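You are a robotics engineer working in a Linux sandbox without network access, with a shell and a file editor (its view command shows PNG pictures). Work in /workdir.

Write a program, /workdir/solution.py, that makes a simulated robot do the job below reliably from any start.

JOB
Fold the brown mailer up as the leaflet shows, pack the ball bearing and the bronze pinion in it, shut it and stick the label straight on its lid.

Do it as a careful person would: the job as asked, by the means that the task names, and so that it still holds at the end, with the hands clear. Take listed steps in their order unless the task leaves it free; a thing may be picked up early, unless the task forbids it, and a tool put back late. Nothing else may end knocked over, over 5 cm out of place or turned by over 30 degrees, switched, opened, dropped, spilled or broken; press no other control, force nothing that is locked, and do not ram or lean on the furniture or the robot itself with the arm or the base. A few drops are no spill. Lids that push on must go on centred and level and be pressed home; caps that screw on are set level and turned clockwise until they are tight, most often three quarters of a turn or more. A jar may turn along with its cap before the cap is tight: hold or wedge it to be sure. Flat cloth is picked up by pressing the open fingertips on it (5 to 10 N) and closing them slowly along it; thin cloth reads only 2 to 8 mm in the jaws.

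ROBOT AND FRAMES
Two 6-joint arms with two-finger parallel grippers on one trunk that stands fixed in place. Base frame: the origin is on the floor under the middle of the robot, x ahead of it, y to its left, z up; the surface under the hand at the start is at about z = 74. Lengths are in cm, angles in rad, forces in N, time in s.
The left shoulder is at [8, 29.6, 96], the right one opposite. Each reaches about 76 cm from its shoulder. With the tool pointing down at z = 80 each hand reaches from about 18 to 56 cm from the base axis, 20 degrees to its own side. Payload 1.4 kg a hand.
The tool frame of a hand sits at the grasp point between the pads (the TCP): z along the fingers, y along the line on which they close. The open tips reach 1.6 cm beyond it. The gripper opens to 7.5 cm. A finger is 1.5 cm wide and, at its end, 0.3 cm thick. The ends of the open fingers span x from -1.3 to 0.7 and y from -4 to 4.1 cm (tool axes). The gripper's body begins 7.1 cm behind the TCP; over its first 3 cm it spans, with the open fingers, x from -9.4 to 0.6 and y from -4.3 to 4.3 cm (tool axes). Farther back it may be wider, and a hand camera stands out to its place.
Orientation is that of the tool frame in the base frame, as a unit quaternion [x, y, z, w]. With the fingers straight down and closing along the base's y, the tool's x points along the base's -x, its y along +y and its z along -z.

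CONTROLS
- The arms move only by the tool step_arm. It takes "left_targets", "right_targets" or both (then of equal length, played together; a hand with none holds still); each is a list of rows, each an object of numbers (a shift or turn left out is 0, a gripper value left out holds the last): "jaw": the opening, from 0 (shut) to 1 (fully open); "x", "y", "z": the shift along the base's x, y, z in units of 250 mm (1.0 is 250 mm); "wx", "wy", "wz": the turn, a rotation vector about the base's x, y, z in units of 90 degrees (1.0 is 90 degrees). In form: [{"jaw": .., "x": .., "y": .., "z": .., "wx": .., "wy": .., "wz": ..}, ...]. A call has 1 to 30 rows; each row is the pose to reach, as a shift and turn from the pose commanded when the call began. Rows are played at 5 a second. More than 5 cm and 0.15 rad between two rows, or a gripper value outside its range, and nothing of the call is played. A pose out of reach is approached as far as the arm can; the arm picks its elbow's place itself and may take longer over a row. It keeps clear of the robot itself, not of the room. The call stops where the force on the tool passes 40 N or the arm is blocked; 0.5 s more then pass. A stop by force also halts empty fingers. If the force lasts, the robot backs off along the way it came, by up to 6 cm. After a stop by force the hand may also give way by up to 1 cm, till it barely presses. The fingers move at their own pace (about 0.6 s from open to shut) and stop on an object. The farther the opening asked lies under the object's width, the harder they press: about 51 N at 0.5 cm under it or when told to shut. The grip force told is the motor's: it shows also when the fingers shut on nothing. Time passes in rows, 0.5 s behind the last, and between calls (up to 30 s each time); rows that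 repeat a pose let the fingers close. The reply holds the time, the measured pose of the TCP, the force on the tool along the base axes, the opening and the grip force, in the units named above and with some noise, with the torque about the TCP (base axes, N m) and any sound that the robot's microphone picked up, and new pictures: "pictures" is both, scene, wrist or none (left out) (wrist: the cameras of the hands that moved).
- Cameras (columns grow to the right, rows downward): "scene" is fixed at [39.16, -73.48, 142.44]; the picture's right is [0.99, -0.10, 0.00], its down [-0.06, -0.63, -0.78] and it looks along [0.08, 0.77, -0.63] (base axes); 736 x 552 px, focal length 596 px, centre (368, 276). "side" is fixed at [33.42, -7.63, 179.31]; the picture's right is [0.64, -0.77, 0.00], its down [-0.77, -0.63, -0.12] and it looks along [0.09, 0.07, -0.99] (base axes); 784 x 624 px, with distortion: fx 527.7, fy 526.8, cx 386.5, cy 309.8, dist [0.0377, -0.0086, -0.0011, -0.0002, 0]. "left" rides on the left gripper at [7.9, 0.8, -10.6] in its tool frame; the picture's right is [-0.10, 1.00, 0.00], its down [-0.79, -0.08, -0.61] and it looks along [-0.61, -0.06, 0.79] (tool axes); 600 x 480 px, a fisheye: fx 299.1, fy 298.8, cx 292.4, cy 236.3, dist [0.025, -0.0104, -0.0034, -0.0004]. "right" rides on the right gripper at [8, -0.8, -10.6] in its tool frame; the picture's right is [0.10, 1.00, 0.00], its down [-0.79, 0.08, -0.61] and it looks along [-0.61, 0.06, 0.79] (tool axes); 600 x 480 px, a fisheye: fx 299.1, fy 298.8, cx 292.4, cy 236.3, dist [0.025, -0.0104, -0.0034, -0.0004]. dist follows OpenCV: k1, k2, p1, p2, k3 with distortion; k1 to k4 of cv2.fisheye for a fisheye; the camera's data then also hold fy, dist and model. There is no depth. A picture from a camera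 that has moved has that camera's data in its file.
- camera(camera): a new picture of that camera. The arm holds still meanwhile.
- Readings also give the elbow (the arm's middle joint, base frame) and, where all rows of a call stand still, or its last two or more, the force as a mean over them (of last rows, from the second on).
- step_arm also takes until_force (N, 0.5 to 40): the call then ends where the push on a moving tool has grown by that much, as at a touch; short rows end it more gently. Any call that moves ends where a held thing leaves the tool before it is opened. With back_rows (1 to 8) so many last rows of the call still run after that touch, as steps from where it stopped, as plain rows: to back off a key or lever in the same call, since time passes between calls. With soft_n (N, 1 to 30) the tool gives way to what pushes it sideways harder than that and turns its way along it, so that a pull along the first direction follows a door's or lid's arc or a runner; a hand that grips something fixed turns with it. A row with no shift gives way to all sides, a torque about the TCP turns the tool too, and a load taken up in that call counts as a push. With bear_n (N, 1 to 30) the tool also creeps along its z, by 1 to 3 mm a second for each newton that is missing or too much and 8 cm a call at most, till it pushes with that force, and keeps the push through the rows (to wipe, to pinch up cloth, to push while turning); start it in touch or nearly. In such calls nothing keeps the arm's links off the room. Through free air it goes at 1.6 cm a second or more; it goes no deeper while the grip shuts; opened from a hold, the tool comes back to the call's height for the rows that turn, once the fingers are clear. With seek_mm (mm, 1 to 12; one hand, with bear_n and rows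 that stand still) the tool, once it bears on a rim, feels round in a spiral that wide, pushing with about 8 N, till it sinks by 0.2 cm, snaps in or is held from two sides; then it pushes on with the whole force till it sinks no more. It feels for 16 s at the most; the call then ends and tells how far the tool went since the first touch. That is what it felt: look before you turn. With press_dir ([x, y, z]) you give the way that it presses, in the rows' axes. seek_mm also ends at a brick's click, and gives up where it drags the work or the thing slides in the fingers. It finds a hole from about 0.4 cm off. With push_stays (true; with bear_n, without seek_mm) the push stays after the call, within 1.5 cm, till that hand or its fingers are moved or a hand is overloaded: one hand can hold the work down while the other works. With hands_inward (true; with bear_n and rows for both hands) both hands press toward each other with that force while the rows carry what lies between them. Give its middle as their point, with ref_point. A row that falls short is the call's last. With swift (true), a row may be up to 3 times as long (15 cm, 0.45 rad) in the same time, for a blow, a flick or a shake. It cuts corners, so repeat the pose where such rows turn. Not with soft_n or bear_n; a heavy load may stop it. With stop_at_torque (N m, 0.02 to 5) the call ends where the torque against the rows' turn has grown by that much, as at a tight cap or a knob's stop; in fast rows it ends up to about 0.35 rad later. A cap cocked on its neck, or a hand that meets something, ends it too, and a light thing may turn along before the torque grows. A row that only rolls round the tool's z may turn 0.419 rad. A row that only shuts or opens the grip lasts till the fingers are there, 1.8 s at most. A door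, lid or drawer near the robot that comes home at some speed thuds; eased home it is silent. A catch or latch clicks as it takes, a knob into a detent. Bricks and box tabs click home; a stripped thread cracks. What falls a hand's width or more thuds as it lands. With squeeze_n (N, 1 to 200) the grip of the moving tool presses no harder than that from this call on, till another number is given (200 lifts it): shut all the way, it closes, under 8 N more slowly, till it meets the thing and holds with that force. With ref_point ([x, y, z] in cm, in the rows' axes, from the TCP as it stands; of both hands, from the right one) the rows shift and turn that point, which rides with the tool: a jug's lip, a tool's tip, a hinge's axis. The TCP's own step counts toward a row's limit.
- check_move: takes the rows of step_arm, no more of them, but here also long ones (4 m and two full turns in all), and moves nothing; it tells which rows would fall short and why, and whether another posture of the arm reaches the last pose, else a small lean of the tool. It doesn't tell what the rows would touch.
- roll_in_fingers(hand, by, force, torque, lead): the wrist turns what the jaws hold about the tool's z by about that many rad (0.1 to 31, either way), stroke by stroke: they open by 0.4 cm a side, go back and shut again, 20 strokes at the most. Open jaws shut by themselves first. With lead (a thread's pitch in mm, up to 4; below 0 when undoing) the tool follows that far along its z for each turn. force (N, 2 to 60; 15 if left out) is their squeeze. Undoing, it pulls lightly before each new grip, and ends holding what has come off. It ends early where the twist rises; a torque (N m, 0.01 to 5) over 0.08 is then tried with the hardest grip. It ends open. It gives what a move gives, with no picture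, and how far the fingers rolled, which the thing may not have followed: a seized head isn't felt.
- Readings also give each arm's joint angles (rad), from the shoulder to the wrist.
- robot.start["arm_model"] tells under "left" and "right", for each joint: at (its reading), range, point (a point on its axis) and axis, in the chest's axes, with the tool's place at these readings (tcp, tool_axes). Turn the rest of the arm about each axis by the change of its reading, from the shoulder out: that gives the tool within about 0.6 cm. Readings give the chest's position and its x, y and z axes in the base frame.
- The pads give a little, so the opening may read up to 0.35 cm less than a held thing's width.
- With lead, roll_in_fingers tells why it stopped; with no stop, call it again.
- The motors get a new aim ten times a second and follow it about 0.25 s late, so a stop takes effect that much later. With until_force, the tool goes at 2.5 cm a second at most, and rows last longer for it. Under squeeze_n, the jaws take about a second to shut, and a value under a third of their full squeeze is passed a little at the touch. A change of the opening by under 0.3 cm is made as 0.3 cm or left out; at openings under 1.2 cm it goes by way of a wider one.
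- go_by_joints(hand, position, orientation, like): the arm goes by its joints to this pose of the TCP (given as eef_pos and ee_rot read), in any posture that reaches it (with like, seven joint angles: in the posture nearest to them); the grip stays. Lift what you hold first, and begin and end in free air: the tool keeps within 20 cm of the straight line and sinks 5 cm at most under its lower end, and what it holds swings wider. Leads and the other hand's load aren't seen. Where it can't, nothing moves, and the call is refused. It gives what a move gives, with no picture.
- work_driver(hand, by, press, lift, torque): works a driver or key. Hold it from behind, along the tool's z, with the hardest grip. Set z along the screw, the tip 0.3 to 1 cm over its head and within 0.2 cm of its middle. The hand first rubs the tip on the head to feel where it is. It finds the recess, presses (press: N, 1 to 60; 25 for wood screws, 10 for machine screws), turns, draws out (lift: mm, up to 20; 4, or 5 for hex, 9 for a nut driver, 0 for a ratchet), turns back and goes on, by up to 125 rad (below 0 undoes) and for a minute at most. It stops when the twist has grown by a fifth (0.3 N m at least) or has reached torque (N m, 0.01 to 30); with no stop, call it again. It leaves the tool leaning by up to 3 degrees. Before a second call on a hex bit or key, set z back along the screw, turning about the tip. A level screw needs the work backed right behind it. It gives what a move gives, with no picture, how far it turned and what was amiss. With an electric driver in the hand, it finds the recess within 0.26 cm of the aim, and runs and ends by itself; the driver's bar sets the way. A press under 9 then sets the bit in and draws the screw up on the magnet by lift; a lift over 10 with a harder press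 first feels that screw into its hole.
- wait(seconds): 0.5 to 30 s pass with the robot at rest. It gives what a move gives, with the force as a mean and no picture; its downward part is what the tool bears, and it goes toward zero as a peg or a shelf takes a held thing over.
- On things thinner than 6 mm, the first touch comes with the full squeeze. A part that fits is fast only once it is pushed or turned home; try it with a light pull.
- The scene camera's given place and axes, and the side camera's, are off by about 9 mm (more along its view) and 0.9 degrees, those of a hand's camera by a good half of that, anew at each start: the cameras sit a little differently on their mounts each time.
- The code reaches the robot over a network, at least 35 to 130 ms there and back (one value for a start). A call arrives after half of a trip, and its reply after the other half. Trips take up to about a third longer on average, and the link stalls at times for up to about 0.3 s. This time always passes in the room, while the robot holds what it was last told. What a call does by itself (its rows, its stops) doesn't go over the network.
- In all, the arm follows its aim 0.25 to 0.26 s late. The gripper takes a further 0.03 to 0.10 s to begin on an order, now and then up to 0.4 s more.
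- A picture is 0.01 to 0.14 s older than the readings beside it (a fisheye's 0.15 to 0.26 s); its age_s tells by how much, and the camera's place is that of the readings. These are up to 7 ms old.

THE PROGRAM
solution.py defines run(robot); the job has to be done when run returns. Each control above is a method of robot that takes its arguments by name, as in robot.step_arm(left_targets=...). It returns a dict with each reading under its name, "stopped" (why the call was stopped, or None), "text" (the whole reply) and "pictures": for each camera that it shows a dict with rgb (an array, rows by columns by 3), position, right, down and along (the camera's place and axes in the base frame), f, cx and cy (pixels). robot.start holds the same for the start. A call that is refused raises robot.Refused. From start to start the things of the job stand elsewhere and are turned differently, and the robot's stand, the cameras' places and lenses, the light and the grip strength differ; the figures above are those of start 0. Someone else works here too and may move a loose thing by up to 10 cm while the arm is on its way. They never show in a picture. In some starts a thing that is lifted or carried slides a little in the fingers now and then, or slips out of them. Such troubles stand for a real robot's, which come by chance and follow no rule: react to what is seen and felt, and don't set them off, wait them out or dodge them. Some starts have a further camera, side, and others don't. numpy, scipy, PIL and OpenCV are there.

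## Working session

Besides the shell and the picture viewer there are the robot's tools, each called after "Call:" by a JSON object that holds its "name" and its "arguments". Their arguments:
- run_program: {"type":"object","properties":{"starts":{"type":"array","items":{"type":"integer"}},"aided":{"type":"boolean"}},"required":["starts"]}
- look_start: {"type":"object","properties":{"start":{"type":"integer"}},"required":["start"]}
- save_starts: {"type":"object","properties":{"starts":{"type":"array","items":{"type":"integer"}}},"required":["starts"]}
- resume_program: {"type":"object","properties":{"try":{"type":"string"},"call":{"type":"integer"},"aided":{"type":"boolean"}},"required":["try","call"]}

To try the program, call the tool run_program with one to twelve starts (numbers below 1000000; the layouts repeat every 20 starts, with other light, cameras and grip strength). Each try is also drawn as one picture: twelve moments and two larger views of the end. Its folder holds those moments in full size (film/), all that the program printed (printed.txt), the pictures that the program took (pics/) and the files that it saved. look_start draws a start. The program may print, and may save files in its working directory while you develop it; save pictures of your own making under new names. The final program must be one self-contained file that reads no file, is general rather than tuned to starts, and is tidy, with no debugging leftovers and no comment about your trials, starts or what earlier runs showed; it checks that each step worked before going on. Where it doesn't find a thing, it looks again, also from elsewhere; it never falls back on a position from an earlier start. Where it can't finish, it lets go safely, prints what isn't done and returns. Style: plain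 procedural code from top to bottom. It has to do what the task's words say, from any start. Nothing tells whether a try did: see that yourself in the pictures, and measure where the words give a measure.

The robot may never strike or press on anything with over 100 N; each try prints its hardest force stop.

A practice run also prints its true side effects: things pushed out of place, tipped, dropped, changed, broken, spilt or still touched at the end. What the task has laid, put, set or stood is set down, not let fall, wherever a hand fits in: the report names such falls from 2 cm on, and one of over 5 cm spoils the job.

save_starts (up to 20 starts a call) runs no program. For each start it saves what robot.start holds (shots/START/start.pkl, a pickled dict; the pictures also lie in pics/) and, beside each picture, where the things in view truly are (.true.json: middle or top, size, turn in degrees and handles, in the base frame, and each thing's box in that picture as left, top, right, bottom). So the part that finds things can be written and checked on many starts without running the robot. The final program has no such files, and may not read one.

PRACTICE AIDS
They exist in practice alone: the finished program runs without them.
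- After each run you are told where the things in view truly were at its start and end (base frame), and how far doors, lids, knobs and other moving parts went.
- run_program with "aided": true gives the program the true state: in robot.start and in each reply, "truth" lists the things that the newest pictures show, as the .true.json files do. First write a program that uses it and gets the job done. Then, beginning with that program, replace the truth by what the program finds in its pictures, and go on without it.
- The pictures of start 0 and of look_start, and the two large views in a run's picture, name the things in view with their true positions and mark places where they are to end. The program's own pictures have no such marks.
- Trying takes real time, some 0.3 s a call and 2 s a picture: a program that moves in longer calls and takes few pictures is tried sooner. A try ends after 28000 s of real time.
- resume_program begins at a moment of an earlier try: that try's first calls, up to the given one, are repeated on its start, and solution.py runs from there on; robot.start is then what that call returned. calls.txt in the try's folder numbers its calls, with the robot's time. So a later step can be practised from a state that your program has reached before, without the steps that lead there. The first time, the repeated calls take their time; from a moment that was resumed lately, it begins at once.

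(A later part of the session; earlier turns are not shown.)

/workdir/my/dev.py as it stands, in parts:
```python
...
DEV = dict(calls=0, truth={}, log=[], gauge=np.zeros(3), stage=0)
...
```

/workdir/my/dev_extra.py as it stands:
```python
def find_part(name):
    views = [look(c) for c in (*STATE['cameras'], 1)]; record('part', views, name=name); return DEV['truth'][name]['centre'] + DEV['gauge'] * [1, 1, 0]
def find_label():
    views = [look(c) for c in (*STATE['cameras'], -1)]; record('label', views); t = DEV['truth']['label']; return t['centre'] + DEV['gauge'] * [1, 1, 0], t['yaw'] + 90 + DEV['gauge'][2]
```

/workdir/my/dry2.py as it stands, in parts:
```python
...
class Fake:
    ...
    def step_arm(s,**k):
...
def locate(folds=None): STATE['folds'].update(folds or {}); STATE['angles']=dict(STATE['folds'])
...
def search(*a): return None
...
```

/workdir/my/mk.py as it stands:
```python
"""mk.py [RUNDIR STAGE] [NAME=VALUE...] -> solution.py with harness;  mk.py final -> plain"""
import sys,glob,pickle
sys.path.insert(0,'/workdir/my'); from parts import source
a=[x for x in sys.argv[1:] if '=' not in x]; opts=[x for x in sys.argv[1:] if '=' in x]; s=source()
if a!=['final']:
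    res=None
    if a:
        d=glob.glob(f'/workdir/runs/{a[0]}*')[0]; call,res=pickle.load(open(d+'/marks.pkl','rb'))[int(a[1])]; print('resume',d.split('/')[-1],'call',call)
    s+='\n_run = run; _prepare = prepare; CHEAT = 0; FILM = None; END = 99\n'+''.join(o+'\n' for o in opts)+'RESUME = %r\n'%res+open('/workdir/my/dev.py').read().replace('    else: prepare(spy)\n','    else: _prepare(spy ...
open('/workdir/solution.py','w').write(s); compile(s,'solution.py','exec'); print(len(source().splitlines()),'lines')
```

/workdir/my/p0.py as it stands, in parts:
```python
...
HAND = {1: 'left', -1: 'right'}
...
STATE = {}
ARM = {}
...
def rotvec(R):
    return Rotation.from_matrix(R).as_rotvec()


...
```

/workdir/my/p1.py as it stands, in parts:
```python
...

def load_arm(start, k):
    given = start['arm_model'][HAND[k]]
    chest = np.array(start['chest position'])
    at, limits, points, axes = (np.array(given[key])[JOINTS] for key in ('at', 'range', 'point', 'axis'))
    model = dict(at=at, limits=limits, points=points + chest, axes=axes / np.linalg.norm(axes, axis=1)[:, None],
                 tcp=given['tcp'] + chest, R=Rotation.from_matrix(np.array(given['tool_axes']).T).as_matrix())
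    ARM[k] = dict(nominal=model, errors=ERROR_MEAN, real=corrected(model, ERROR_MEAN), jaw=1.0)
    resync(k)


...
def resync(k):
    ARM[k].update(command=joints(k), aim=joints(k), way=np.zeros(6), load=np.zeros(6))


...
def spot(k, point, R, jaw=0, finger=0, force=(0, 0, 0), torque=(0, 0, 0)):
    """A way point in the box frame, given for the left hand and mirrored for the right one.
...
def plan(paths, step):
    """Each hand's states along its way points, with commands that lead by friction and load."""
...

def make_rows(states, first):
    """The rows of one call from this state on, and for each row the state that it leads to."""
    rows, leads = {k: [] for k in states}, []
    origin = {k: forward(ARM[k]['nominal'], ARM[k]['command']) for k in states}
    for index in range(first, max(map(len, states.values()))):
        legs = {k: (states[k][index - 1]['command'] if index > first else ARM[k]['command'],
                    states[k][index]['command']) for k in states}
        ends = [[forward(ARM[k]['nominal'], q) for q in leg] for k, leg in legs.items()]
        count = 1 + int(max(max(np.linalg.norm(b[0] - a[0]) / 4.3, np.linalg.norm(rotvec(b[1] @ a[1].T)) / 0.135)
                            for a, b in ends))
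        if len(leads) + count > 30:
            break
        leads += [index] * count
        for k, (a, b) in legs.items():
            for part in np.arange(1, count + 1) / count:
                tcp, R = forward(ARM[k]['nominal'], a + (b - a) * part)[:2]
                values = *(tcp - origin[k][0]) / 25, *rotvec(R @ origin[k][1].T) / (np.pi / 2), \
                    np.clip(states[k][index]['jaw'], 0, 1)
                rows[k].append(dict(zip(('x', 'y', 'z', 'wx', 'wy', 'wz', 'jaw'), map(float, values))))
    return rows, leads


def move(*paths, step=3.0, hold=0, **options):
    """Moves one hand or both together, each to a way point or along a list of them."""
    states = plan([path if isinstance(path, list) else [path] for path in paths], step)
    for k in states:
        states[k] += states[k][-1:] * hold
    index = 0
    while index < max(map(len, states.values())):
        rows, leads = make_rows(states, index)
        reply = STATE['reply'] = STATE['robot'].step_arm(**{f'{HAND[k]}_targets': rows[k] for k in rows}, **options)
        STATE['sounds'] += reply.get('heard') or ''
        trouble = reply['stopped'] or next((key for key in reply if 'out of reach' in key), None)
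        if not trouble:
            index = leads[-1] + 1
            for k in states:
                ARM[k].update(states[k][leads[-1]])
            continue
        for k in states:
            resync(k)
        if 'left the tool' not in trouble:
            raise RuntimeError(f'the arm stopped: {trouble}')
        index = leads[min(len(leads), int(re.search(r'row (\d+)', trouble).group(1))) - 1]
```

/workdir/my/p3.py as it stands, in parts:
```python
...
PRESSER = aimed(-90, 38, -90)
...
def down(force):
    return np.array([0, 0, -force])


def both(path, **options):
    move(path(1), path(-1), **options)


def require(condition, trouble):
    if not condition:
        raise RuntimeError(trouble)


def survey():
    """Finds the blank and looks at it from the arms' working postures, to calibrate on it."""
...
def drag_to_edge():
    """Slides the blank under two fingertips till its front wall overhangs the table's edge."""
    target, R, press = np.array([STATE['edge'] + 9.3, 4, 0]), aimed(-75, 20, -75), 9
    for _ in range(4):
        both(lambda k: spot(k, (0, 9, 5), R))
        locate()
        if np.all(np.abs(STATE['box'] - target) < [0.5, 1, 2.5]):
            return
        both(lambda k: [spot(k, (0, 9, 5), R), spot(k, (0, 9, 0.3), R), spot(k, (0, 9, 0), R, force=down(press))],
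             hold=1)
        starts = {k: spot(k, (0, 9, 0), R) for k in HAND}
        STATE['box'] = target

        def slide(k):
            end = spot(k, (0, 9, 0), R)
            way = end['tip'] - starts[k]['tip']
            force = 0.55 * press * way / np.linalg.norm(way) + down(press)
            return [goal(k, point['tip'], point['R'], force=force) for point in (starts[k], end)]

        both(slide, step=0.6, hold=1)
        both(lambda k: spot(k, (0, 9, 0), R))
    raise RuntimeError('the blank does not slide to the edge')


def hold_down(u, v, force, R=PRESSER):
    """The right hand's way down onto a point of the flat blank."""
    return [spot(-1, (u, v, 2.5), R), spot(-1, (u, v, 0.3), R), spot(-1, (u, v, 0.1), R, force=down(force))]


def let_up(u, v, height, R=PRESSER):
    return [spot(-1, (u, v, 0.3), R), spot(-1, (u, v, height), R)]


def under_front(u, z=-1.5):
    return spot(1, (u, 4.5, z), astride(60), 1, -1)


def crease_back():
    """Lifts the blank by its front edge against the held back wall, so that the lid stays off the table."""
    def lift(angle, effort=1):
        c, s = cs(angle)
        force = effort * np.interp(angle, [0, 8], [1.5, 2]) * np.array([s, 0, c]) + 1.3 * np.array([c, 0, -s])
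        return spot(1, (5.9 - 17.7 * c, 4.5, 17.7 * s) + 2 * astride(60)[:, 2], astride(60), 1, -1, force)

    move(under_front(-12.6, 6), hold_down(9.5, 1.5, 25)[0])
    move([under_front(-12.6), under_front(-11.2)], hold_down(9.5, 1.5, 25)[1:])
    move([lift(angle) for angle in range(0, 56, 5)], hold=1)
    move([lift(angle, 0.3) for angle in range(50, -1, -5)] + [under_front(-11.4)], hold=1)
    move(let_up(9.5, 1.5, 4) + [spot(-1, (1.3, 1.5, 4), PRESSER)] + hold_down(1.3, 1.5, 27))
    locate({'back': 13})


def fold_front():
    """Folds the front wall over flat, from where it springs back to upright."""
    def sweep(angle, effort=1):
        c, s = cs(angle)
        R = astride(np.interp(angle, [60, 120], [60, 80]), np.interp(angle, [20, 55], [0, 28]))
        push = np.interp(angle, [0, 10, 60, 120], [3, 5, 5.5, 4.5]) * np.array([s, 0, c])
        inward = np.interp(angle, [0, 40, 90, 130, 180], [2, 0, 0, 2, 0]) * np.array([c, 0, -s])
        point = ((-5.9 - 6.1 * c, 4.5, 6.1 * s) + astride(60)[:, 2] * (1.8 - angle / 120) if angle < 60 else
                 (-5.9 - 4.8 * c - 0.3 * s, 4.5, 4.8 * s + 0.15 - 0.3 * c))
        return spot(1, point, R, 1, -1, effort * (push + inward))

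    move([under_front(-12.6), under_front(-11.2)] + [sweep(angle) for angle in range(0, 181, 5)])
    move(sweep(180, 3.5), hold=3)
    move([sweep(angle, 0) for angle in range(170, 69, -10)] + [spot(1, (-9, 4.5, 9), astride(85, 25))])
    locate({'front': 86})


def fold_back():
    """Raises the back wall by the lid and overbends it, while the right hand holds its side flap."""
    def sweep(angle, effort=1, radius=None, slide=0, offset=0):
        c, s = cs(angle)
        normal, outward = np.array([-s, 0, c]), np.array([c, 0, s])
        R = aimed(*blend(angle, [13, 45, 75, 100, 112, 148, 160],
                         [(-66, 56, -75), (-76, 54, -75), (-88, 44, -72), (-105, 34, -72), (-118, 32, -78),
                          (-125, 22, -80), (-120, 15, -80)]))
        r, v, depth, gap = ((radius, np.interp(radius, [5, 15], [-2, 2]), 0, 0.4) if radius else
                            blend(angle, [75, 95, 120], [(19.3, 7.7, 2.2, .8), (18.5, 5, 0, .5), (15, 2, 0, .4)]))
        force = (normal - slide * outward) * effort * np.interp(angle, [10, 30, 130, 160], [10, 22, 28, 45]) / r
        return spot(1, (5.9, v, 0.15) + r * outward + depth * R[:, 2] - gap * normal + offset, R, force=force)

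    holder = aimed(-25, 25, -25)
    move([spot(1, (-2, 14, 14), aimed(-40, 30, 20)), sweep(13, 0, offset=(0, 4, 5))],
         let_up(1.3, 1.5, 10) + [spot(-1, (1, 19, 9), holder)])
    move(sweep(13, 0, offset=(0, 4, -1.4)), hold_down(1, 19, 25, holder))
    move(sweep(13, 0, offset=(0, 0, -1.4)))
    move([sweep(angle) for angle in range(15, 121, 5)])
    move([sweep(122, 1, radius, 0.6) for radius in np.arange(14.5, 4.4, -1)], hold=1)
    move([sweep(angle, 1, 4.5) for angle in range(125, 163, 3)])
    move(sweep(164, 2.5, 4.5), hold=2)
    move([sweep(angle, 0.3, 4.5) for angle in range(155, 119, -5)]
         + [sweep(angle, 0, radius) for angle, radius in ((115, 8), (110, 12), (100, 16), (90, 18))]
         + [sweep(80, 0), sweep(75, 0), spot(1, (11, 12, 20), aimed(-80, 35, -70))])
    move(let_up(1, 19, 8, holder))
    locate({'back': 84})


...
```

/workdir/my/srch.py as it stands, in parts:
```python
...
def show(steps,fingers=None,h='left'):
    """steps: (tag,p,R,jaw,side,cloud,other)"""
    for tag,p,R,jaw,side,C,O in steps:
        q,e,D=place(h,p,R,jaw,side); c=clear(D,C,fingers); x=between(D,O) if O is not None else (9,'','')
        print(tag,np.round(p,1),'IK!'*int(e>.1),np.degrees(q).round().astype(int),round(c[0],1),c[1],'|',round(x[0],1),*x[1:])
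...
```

```bash
cd /workdir/my; python3 - <<'E'
s=open('p1.py').read()
s=s.replace('''def make_rows(states, first):
    """The rows of one call from this state on, and for each row the state that it leads to."""''','''def make_rows(states, first, pace):
    """The rows of one call from this state on, and for each row the state that it leads to."""''')
s=s.replace("""        count = 1 + int(max(max(np.linalg.norm(b[0] - a[0]) / 4.3, np.linalg.norm(rotvec(b[1] @ a[1].T)) / 0.135)
                            for a, b in ends))""","""        count = 1 + int(max(max(np.linalg.norm(b[0] - a[0]) / pace, np.linalg.norm(rotvec(b[1] @ a[1].T)) / 0.135)
                            for a, b in ends))""")
old=s[s.index('def move('):]
new='''def move(*paths, step=3.0, hold=0, **options):
    """Moves one hand or both together, each to a way point or along a list of them.

    After a first stop by force the rest is tried slowly; a second one ends the step.
    """
    states = plan([path if isinstance(path, list) else [path] for path in paths], step)
    for k in states:
        states[k] += states[k][-1:] * hold
    index, pace = 0, 4.3
    while index < max(map(len, states.values())):
        rows, leads = make_rows(states, index, pace)
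        reply = STATE['reply'] = STATE['robot'].step_arm(**{f'{HAND[k]}_targets': rows[k] for k in rows}, **options)
        STATE['sounds'] += reply.get('heard') or ''
        trouble = reply['stopped'] or next((key for key in reply if 'out of reach' in key), None)
        if not trouble:
            index = leads[-1] + 1
            for k in states:
                ARM[k].update(states[k][leads[-1]])
            continue
        for k in states:
            resync(k)
        row = re.search(r'row (\\d+)', trouble)
        if 'left the tool' not in trouble:
            require(row and 'force' in trouble and pace > 1, f'the arm stopped ({trouble})')
            pace = 0.7
        index = leads[min(len(leads), int(row.group(1))) - 1]
'''
s=s.replace(old,new)
s=s.replace('''def load_arm(start, k):''','''def require(condition, trouble):
    if not condition:
        raise RuntimeError(trouble)


def load_arm(start, k):''')
open('p1.py','w').write(s)
s=open('p3.py').read()
s=s.replace('''def require(condition, trouble):
    if not condition:
        raise RuntimeError(trouble)
''','''def touch(k, point, R, force):
    """A hand's way gently down onto a surface, to press on it there."""
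    return ([spot(k, np.add(point, (0, 0, up)), R) for up in (2.4, 0.9, 0.4, 0.2)]
            + [spot(k, point, R, force=down(share)) for share in (1, 3, force)])
''')
old=s[s.index('def hold_down'):s.index('def let_up')]
s=s.replace(old,'')
s=s.replace("hold_down(9.5, 1.5, 25)[0]","spot(-1, (9.5, 1.5, 2.5), PRESSER)")
s=s.replace("move([under_front(-12.6), under_front(-11.2)], hold_down(9.5, 1.5, 25)[1:])","move(touch(-1, (9.5, 1.5, 0.1), PRESSER, 25))\n    move([under_front(-12.6), under_front(-11.2)])")
s=s.replace("hold_down(1.3, 1.5, 27)","touch(-1, (1.3, 1.5, 0.1), PRESSER, 27)").replace("hold_down(1, 19, 25, holder)","touch(-1, (1, 19, 0.1), holder, 25)")
s=s.replace("""        both(lambda k: [spot(k, (0, 9, 5), R), spot(k, (0, 9, 0.3), R), spot(k, (0, 9, 0), R, force=down(press))],
             hold=1)""","""        both(lambda k: [spot(k, (0, 9, 5), R)] + touch(k, (0, 9, 0), R, press), hold=1)""")
s=s.replace("locate({'front': 86})","locate({'front': 87, 'left front ear': -38, 'right front ear': -38})").replace("{'back': 13}","{'back': 15}")
open('p3.py','w').write(s)
E
python3 mk.py 056 4 CHEAT=1
```

```text
resume 056_start2 call 133
1103 lines
```

Call:
{"name": "resume_program", "arguments": {"try": "056_start2", "call": 133, "aided": true}}

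```text
start 2: the program ran to its end; ended at 577 s after 258 calls; force stops 0; side effects: rp label is still touched; picture: runs/057_start2/film.png
truly, at the start (base frame, cm): brown mailer middle [43.0, -0.7, 74.1], turned -83.0 degrees; ball bearing middle [45.4, 35.4, 76.0], turned -93.0 degrees; brown mailer inside top [43.4, -0.7, 74.3], turned -83.0 degrees; bronze pinion middle [55.4, 35.0, 76.0], turned -93.0 degrees; label middle [47.3, -33.3, 81.5], turned -70.0 degrees; brown mailer right front ear middle [35.6, -13.3, 74.1], turned to -0.0 degrees (shut 90.0, open 0.0); brown mailer front wall middle [34.1, -1.8, 74.1], turned to 0.0 degrees (shut 90.0, open 0.0); brown mailer right outer wall middle [44.4, -13.0, 74.1], turned to -0.0 degrees (shut 90.0, open 0.0); brown mailer right wall top middle [44.8, -16.4, 74.1], turned to 0.0 degrees (shut 90.0, open 0.0); brown mailer right inner wall middle [45.2, -19.7, 74.1], turned to 0.0 degrees (shut 90.0, open 0.0); brown mailer left front ear middle [32.9, 9.8, 74.1], turned to -0.0 degrees (shut 90.0, open 0.0); brown mailer right back ear middle [53.1, -11.2, 74.1], turned to 0.0 degrees (shut 90.0, open 0.0); brown mailer back wall middle [51.9, 0.3, 74.1], turned to -0.0 degrees (shut 90.0, open 0.0); brown mailer left outer wall middle [41.5, 11.6, 74.1], turned to -0.0 degrees (shut 90.0, open 0.0); label feeder middle [51.5, -31.7, 77.7], turned -70.0 degrees; brown mailer left wall top middle [41.1, 15.0, 74.1], turned to 0.0 degrees (shut 90.0, open 0.0)
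truly, at the end (base frame, cm): brown mailer middle [45.5, -6.4, 74.1], turned -112.0 degrees; ball bearing middle [48.1, -4.4, 75.1], turned -124.0 degrees; brown mailer inside top [45.9, -6.6, 74.3], turned -112.0 degrees; bronze pinion middle [42.8, -6.7, 75.1], turned -127.0 degrees; label middle [36.7, -21.2, 87.8], turned -94.0 degrees; brown mailer right lid wing middle [47.5, -15.9, 86.5], turned to 93.0 degrees (shut 90.0, open 0.0); brown mailer right wall top middle [42.2, -14.8, 80.3], turned to 88.3 degrees (shut 90.0, open 0.0); brown mailer right outer wall middle [42.1, -15.1, 77.2], turned to 89.5 degrees (shut 90.0, open 0.0); brown mailer right front ear middle [39.1, -13.6, 77.1], turned to 89.5 degrees (shut 90.0, open 0.0); brown mailer right inner wall middle [42.3, -14.5, 77.3], turned to 91.0 degrees (shut 90.0, open 0.0); brown mailer left lid wing middle [53.5, -0.8, 86.5], turned to 91.4 degrees (shut 90.0, open 0.0); brown mailer left wall top middle [48.8, 2.0, 80.2], turned to 92.4 degrees (shut 90.0, open 0.0); brown mailer tuck flap middle [51.8, -8.9, 92.7], turned to 74.0 degrees (shut 90.0, open 0.0); brown mailer left front ear middle [45.8, 3.2, 77.1], turned to 89.5 degrees (shut 90.0, open 0.0); brown mailer left outer wall middle [49.0, 2.3, 77.2], turned to 89.5 degrees (shut 90.0, open 0.0); brown mailer left inner wall middle [48.7, 1.6, 77.2], turned to 86.9 degrees (shut 90.0, open 0.0)
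truly, parts that move: brown mailer right front ear turns from 90 (shut) to 0 (open) degrees: -0 at the start, -77.2 to 163.9 on the way, 89.5 at the end; brown mailer front wall turns from 90 (shut) to 0 (open) degrees: 0 at the start, 0 to 161 on the way, 89.1 at the end; brown mailer right outer wall turns from 90 (shut) to 0 (open) degrees: -0 at the start, -0.4 to 90.4 on the way, 89.5 at the end; brown mailer right wall top turns from 90 (shut) to 0 (open) degrees: 0 at the start, -0.2 to 98.1 on the way, 88.3 at the end; brown mailer right inner wall turns from 90 (shut) to 0 (open) degrees: 0 at the start, 0 to 109.4 on the way, 91 at the end; brown mailer left front ear turns from 90 (shut) to 0 (open) degrees: -0 at the start, -77.2 to 162.8 on the way, 89.5 at the end; brown mailer right back ear turns from 90 (shut) to 0 (open) degrees: 0 at the start, -29.4 to 166.9 on the way, 89.5 at the end; brown mailer back wall turns from 90 (shut) to 0 (open) degrees: -0 at the start, -0 to 149.9 on the way, 89.3 at the end
```

```bash
cd /workdir; cat > my/show.sh <<'E'
#!/bin/sh
# show.sh RUN [all]
for d in /workdir/runs/$1*; do echo "## $d" | sed 's/.*runs.//'
if [ "$2" = all ]; then cat $d/full.txt; else grep -E '^==|@|stopped|heard|END|calib|^ ' $d/full.txt; fi | sed 's/ moved [^]]*\]//; s/  */ /g' | cut -c1-190; grep -v '^$' $d/printed.txt | cut -c1-250 | tail -3; done
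E
sh my/show.sh 057
```

```text
057_start2
== 4 fold the back wall @ 133
 @146 box [37. 3.6 0. ] n394 ERR [ 0. -0. 0.4] [36.9 3.7 -0.3] t0 rfe=-38 FR=88 lfe=-38 rbe=-14 BA=85 lbe=-14 | 
== 5 fold the left ears @ 146
 @162 box [37.2 3.6 -1. ] n359 ERR [0.1 0.1 0.3] [37.1 3.6 -1.3] t0 lfe=86 BA=70 lbe=86 | 
 @169 box [37.2 3.5 -1.4] n434 ERR [-0. -0. -0.1] [37.2 3.6 -1.3] t0 | 
== 6 fold the right ears @ 169
 @185 box [37.2 3.6 -0.6] n419 ERR [0. 0. 0.7] [37.2 3.6 -1.3] t0 rfe=87 rbe=86 | 
== 7 hold the ears @ 185
 @198 box [37.4 3.6 -1.5] n476 ERR [ 0. -0. -0.2] [37.3 3.6 -1.3] t0 BA=85 | rbe:81/88
== 8 roll the left wall @ 198
 @210 box [37.2 3. -1.6] n322 ERR [-0. 0.2 0.7] [37.2 2.9 -2.3] t1 rfe=91 lfe=90 rbe=91 low=90 lwt=69 liw=111 lbe=90 | lfe:85/90 rbe:85/91 rfe:84/91 low:95/90 lwt:75/69 liw:105/111
== 9 latch the left wall @ 210
215 l F[-2 1 19] w1.49 heard: click, click
 @221 box [37.5 3.4 -2.9] n310 ERR [0.1 0.3 0.4] [37.4 3.2 -3.3] t1 lwt=91 liw=88 | lbe:85/90 rbe:80/89 low:94/90
== 10 let go of the ears @ 223
 @229 box [37.4 3.5 -2.9] n423 ERR [0.1 0. 0.4] [37.3 3.5 -3.3] t1 rfe=87 rbe=86 | 
== 11 roll the right wall @ 229
 @241 box [37.2 4. -3. ] n357 ERR [ 0.1 -0.1 -0.7] [37.1 4.1 -2.3] t0 rfe=90 row=90 rwt=71 riw=109 rbe=90 | lbe:84/90 lfe:85/90 rbe:85/90 rwt:76/71 riw:105/109
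== 12 latch the right wall @ 241
246 r F[-1 -1 17] w1.47 heard: click, click
 @252 box [37.1 3.8 -2.7] n310 ERR [ 0.1 -0. 0.6] [37. 3.9 -3.3] t0 rwt=90 riw=89 BA=89 | 
== 13 set the box down @ 254
 @262 box [40.7 3.7 0.2] n698 ERR [0.1 0. 0.5] [40.6 3.7 -0.3] t0 | lbe:85/90 lfe:85/90 rbe:83/90 rfe:83/90
== 14 pack the ball bearing @ 262
 @277 box [40.7 3.7 0.3] n575 ERR [0. 0. 0.6] [40.6 3.7 -0.3] t0 | lbe:84/90 lfe:85/90 rbe:84/90 rfe:84/90
 @284 box [40.7 3.6 0.3] n612 ERR [ 0.1 -0. 0.6] [40.6 3.7 -0.3] t0 | lbe:84/90 lfe:85/90 rbe:84/90 rfe:84/90
== 15 pack the bronze pinion @ 284
 @299 box [40.7 3.6 0.4] n567 ERR [ 0.1 -0. 0.7] [40.6 3.7 -0.3] t0 | lbe:84/90 lfe:85/90 rbe:83/90 rfe:84/90
 @306 box [40.7 3.6 0.3] n579 ERR [ 0.1 -0. 0.7] [40.6 3.7 -0.3] t0 | lbe:84/90 lfe:85/90 rbe:82/90 rfe:84/90
== 16 fold the wings @ 306
 @315 box [41.1 3.5 2. ] n493 ERR [-0. -0. 0.3] [41.1 3.6 1.7] t0 lw=40 rw=42 | lbe:85/90 lfe:84/90 rbe:84/90 rfe:83/90
 @324 box [41.3 3.4 0.8] n654 ERR [ 0.1 -0. 0.1] [41.2 3.5 0.7] t0 lw=92 rw=93 | lbe:84/90 lfe:85/90 rbe:83/90 rfe:84/90
== 17 fold the tuck flap @ 324
 @334 box [41.2 3.6 1.1] n625 ERR [0.1 0.1 0.4] [41.1 3.5 0.7] t0 BA=91 lwt=93 liw=86 LI=-8 TU=73 | lbe:85/90 lfe:85/90 rbe:83/90
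== 18 shut the lid @ 334
 @346 box [39.9 3.8 6.4] n609 ERR [0.1 0.1 0.7] [39.8 3.8 5.7] t0 lw=89 LI=-13 | lfe:85/90 rbe:83/90 rfe:83/90 lw:93/89 LI:89/-13 TU:86/74
== 19 peel the label @ 346
 @359 box [42.1 1. 14. ] n512 ERR [-0. 0. 0.3] [42.1 1. 13.7] t0 | rbe:82/90 lw:93/89 LI:91/-12 TU:88/74
== 20 stick the label on @ 372
 @377 box [43.9 -1.8 -2.2] n438 ERR [ 0. -0. 0.1] [43.8 -1.7 -2.3] t0 lw=92 LI=-10 | lbe:85/90 lfe:85/90 rbe:83/90 rfe:85/90 liw:93/87 LI:90/-10 TU:86/74
 @390 box [ 44.9 -6.3 -21.6] n488 ERR [ 0.1 -0.1 0.7] [ 44.8 -6.2 -22.3] t0 LI=-15 | lbe:85/90 lfe:85/90 rbe:85/90 rfe:85/90 LI:85/-15 TU:88/74
END [ 44.8 -6.2 -22.3] t0 
```

View /workdir/runs/057_start2/film.png

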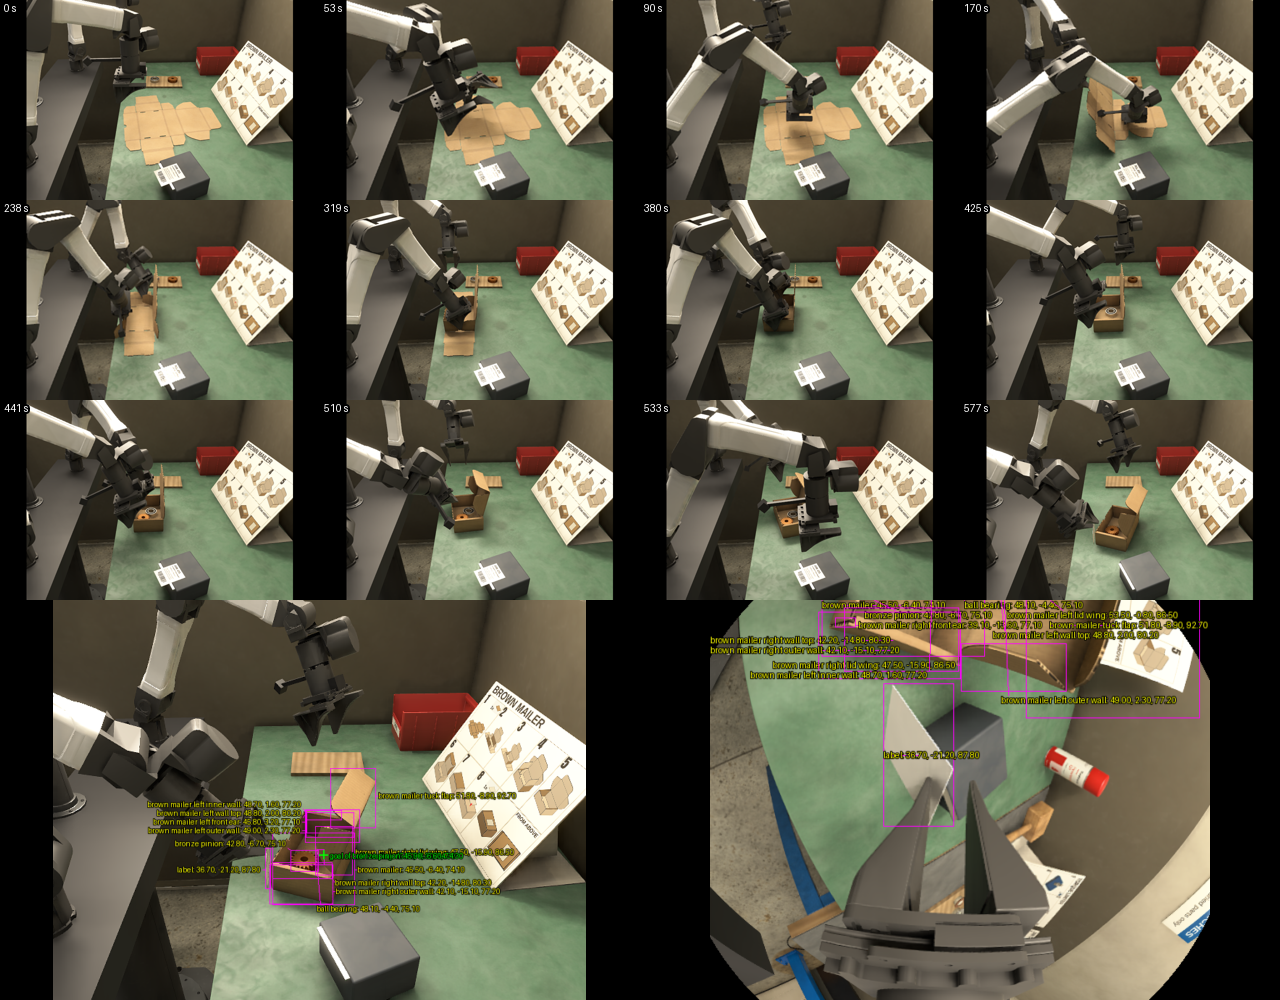

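```bash
cd /workdir/my; cat >> dev.py <<'E'
_make_rows = make_rows
def make_rows(*a):
    rows, leads = _make_rows(*a)
    if FILM and FILM[0] <= DEV['stage'] <= FILM[1] and len(FILM) > 2 and len(leads) > FILM[2] + 2:
        n = sum(i <= leads[FILM[2] - 1] for i in leads); return {k: r[:n] for k, r in rows.items()}, leads[:n]
    return rows, leads
E
python3 mk.py 057 18 'FILM=(18,18,5)' END=19
```

```text
resume 057_start2 call 334
1103 lines
```

Call:
{"name": "resume_program", "arguments": {"try": "057_start2", "call": 334, "aided": true}}

```text
start 2: the program ran to its end; ended at 515 s after 18 calls; force stops 0; side effects: none; picture: runs/058_start2/film.png
truly, at the start (base frame, cm): brown mailer middle [43.0, -0.7, 74.1], turned -83.0 degrees; ball bearing middle [45.4, 35.4, 76.0], turned -93.0 degrees; brown mailer inside top [43.4, -0.7, 74.3], turned -83.0 degrees; bronze pinion middle [55.4, 35.0, 76.0], turned -93.0 degrees; label middle [47.3, -33.3, 81.5], turned -70.0 degrees; brown mailer right front ear middle [35.6, -13.3, 74.1], turned to -0.0 degrees (shut 90.0, open 0.0); brown mailer front wall middle [34.1, -1.8, 74.1], turned to 0.0 degrees (shut 90.0, open 0.0); brown mailer right outer wall middle [44.4, -13.0, 74.1], turned to -0.0 degrees (shut 90.0, open 0.0); brown mailer right wall top middle [44.8, -16.4, 74.1], turned to 0.0 degrees (shut 90.0, open 0.0); brown mailer right inner wall middle [45.2, -19.7, 74.1], turned to 0.0 degrees (shut 90.0, open 0.0); brown mailer left front ear middle [32.9, 9.8, 74.1], turned to -0.0 degrees (shut 90.0, open 0.0); brown mailer right back ear middle [53.1, -11.2, 74.1], turned to 0.0 degrees (shut 90.0, open 0.0); brown mailer back wall middle [51.9, 0.3, 74.1],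 turned to -0.0 degrees (shut 90.0, open 0.0); brown mailer left outer wall middle [41.5, 11.6, 74.1], turned to -0.0 degrees (shut 90.0, open 0.0); label feeder middle [51.5, -31.7, 77.7], turned -70.0 degrees; brown mailer left wall top middle [41.1, 15.0, 74.1], turned to 0.0 degrees (shut 90.0, open 0.0)
truly, at the end (base frame, cm): brown mailer middle [47.8, 0.0, 74.1], turned -94.0 degrees; ball bearing middle [48.7, 2.8, 75.1], turned -104.0 degrees; brown mailer inside top [48.2, 0.0, 74.3], turned -94.0 degrees; bronze pinion middle [44.7, -1.3, 75.1], turned -107.0 degrees; label middle [47.3, -33.3, 81.5], turned -70.0 degrees; brown mailer right lid wing middle [50.9, -8.3, 86.1], turned to 91.6 degrees (shut 90.0, open 0.0); brown mailer right wall top middle [47.2, -9.0, 80.3], turned to 88.8 degrees (shut 90.0, open 0.0); brown mailer tuck flap middle [51.4, -0.2, 93.2], turned to 57.2 degrees (shut 90.0, open 0.0); brown mailer left lid wing middle [52.4, 9.2, 86.1], turned to 57.0 degrees (shut 90.0, open 0.0); brown mailer left wall top middle [48.4, 9.1, 80.3], turned to 88.7 degrees (shut 90.0, open 0.0); brown mailer right outer wall middle [47.2, -9.3, 77.2], turned to 89.5 degrees (shut 90.0, open 0.0); brown mailer right inner wall middle [47.3, -8.6, 77.3], turned to 90.5 degrees (shut 90.0, open 0.0); brown mailer left front ear middle [45.1, 9.3, 77.1], turned to 89.5 degrees (shut 90.0, open 0.0); brown mailer left outer wall middle [48.4, 9.4, 77.2], turned to 89.5 degrees (shut 90.0, open 0.0); brown mailer left inner wall middle [48.4, 8.7, 77.3], turned to 90.7 degrees (shut 90.0, open 0.0); brown mailer lid middle [53.7, -0.3, 86.0], turned to -0.4 degrees (shut 90.0, open 0.0)
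truly, parts that move: brown mailer right front ear turns from 90 (shut) to 0 (open) degrees: -0 at the start, -38.3 to 163.9 on the way, 89.5 at the end; brown mailer front wall turns from 90 (shut) to 0 (open) degrees: 0 at the start, 0 to 89.5 on the way, 89.5 at the end; brown mailer right outer wall turns from 90 (shut) to 0 (open) degrees: -0 at the start, -0.4 to 90.3 on the way, 89.5 at the end; brown mailer right wall top turns from 90 (shut) to 0 (open) degrees: 0 at the start, -0.2 to 98.1 on the way, 88.8 at the end; brown mailer right inner wall turns from 90 (shut) to 0 (open) degrees: 0 at the start, 0 to 109.4 on the way, 90.5 at the end; brown mailer left front ear turns from 90 (shut) to 0 (open) degrees: -0 at the start, -38.3 to 162.8 on the way, 89.5 at the end; brown mailer right back ear turns from 90 (shut) to 0 (open) degrees: 0 at the start, -29.4 to 166.9 on the way, 89.5 at the end; brown mailer back wall turns from 90 (shut) to 0 (open) degrees: -0 at the start, -0 to 149.9 on the way, 90.4 at the end
```

```bash
cd /workdir; sh my/show.sh 058 all; python3 my/mont.py 58 scene 0:12 4 1.25 200,110,450,370 0.8
```

```text
058_start2
== 18 shut the lid @ 334
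335 l F[-3 -2 -1] w5.21 [46.5 1.3 0.7] t0 rfe=90 FR=89 row=90 rwt=89 riw=90 lfe=90 rbe=90 BA=91 low=90 lwt=89 liw=91 lbe=90 lw=57 LI=-8 TU=57 rw=92
336 l F[3 1 1] w5.21 [47.1 0.3 -4.3] t0 LI=-0
337 l F[2 0 0] w4.89 [47.1 0.2 -4.3] t0 
338 l F[1 1 1] w3.51 [47.1 0.2 -4.3] t0 
339 l F[ 4 0 -1] w3.51 [47.1 0.2 -4.3] t0 
340 l F[ 3 -1 -1] w3.51 [47.1 0.2 -4.3] t0 
341 l F[2 0 1] w3.51 [47.1 0.2 -4.3] t0 
342 l F[0 0 3] w3.51 [47.1 0.2 -4.3] t0 
343 l F[-2 0 0] w4.09 [47.1 0.2 -4.3] t0 
344 l F[-1 1 0] w6.51 [47.1 0.2 -4.3] t0 
345 l F[0 0 2] w6.51 [47.1 0.2 -4.3] t0 
346 l F[0 1 2] w6.51 [47.1 0.2 -4.3] t0 
347 l F[-1 0 -2] w6.51 [47.1 0.2 -4.3] t0 
348 l F[ 2 0 -2] w6.8 [47.1 0.2 -4.3] t0 
 @352 box [47.2 0.3 -3.8] n559 ERR [0. 0.1 0.5] [47.1 0.2 -4.3] t0 | BA:86/90 lbe:84/90 lfe:85/90 rbe:84/90 rfe:83/90 lw:93/57 LI:92/-0 TU:88/57
END [47.1 0.2 -4.3] t0 
/workdir/runs/058_start2 15
(975, 1248, 3)
```

View /workdir/my/a.png

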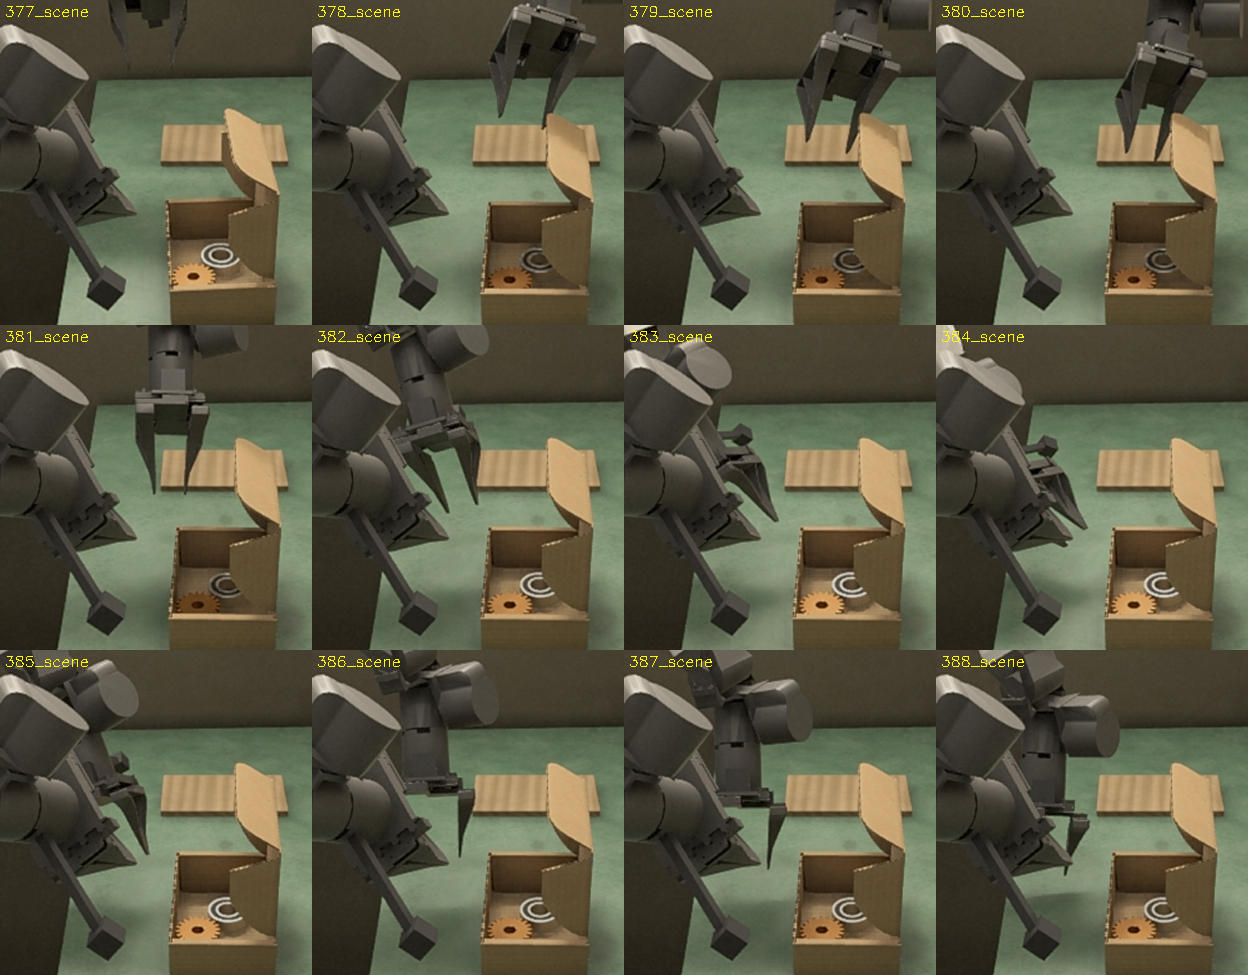

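```bash
cd /workdir; for r in 056 057 058; do wc -l runs/${r}_start2/calls.txt; sed -n '1p;102,104p;133,134p;333,335p' runs/${r}_start2/calls.txt | tr '\n' ';'; echo; done; ls runs/058_start2/film; python3 my/mont.py 58 film - 4 0.42
```

```text
135 runs/056_start2/calls.txt
1 2.3 s step_arm;102 128.5 s camera;103 128.6 s camera;104 150.7 s step_arm;133 193.5 s camera;134 199.7 s step_arm;
391 runs/057_start2/calls.txt
1 2.3 s step_arm;102 128.5 s camera;103 128.6 s camera;104 150.7 s step_arm;133 193.5 s camera;134 199.2 s step_arm;333 490.4 s camera;334 490.5 s camera;335 493.8 s step_arm;
352 runs/058_start2/calls.txt
1 2.3 s step_arm;102 128.5 s camera;103 128.6 s camera;104 150.7 s step_arm;133 193.5 s camera;134 199.2 s step_arm;333 491.0 s camera;334 491.1 s camera;335 492.7 s step_arm;
00_193s.png
01_235s.png
02_276s.png
03_327s.png
04_384s.png
05_453s.png
06_493s.png
07_499s.png
08_504s.png
09_509s.png
10_513s.png
11_515s.png
/workdir/runs/058_start2 12
(504, 1076, 3)
```

View /workdir/my/a.png

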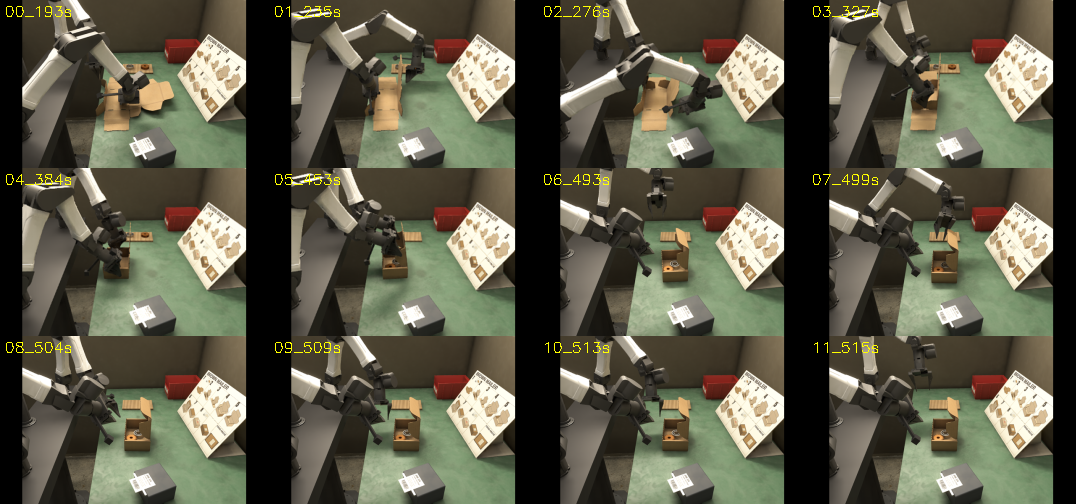

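```bash
cd /workdir/my; python3 mk.py CHEAT=1 'FILM=(16,20,6)'
```

```text
1103 lines
```

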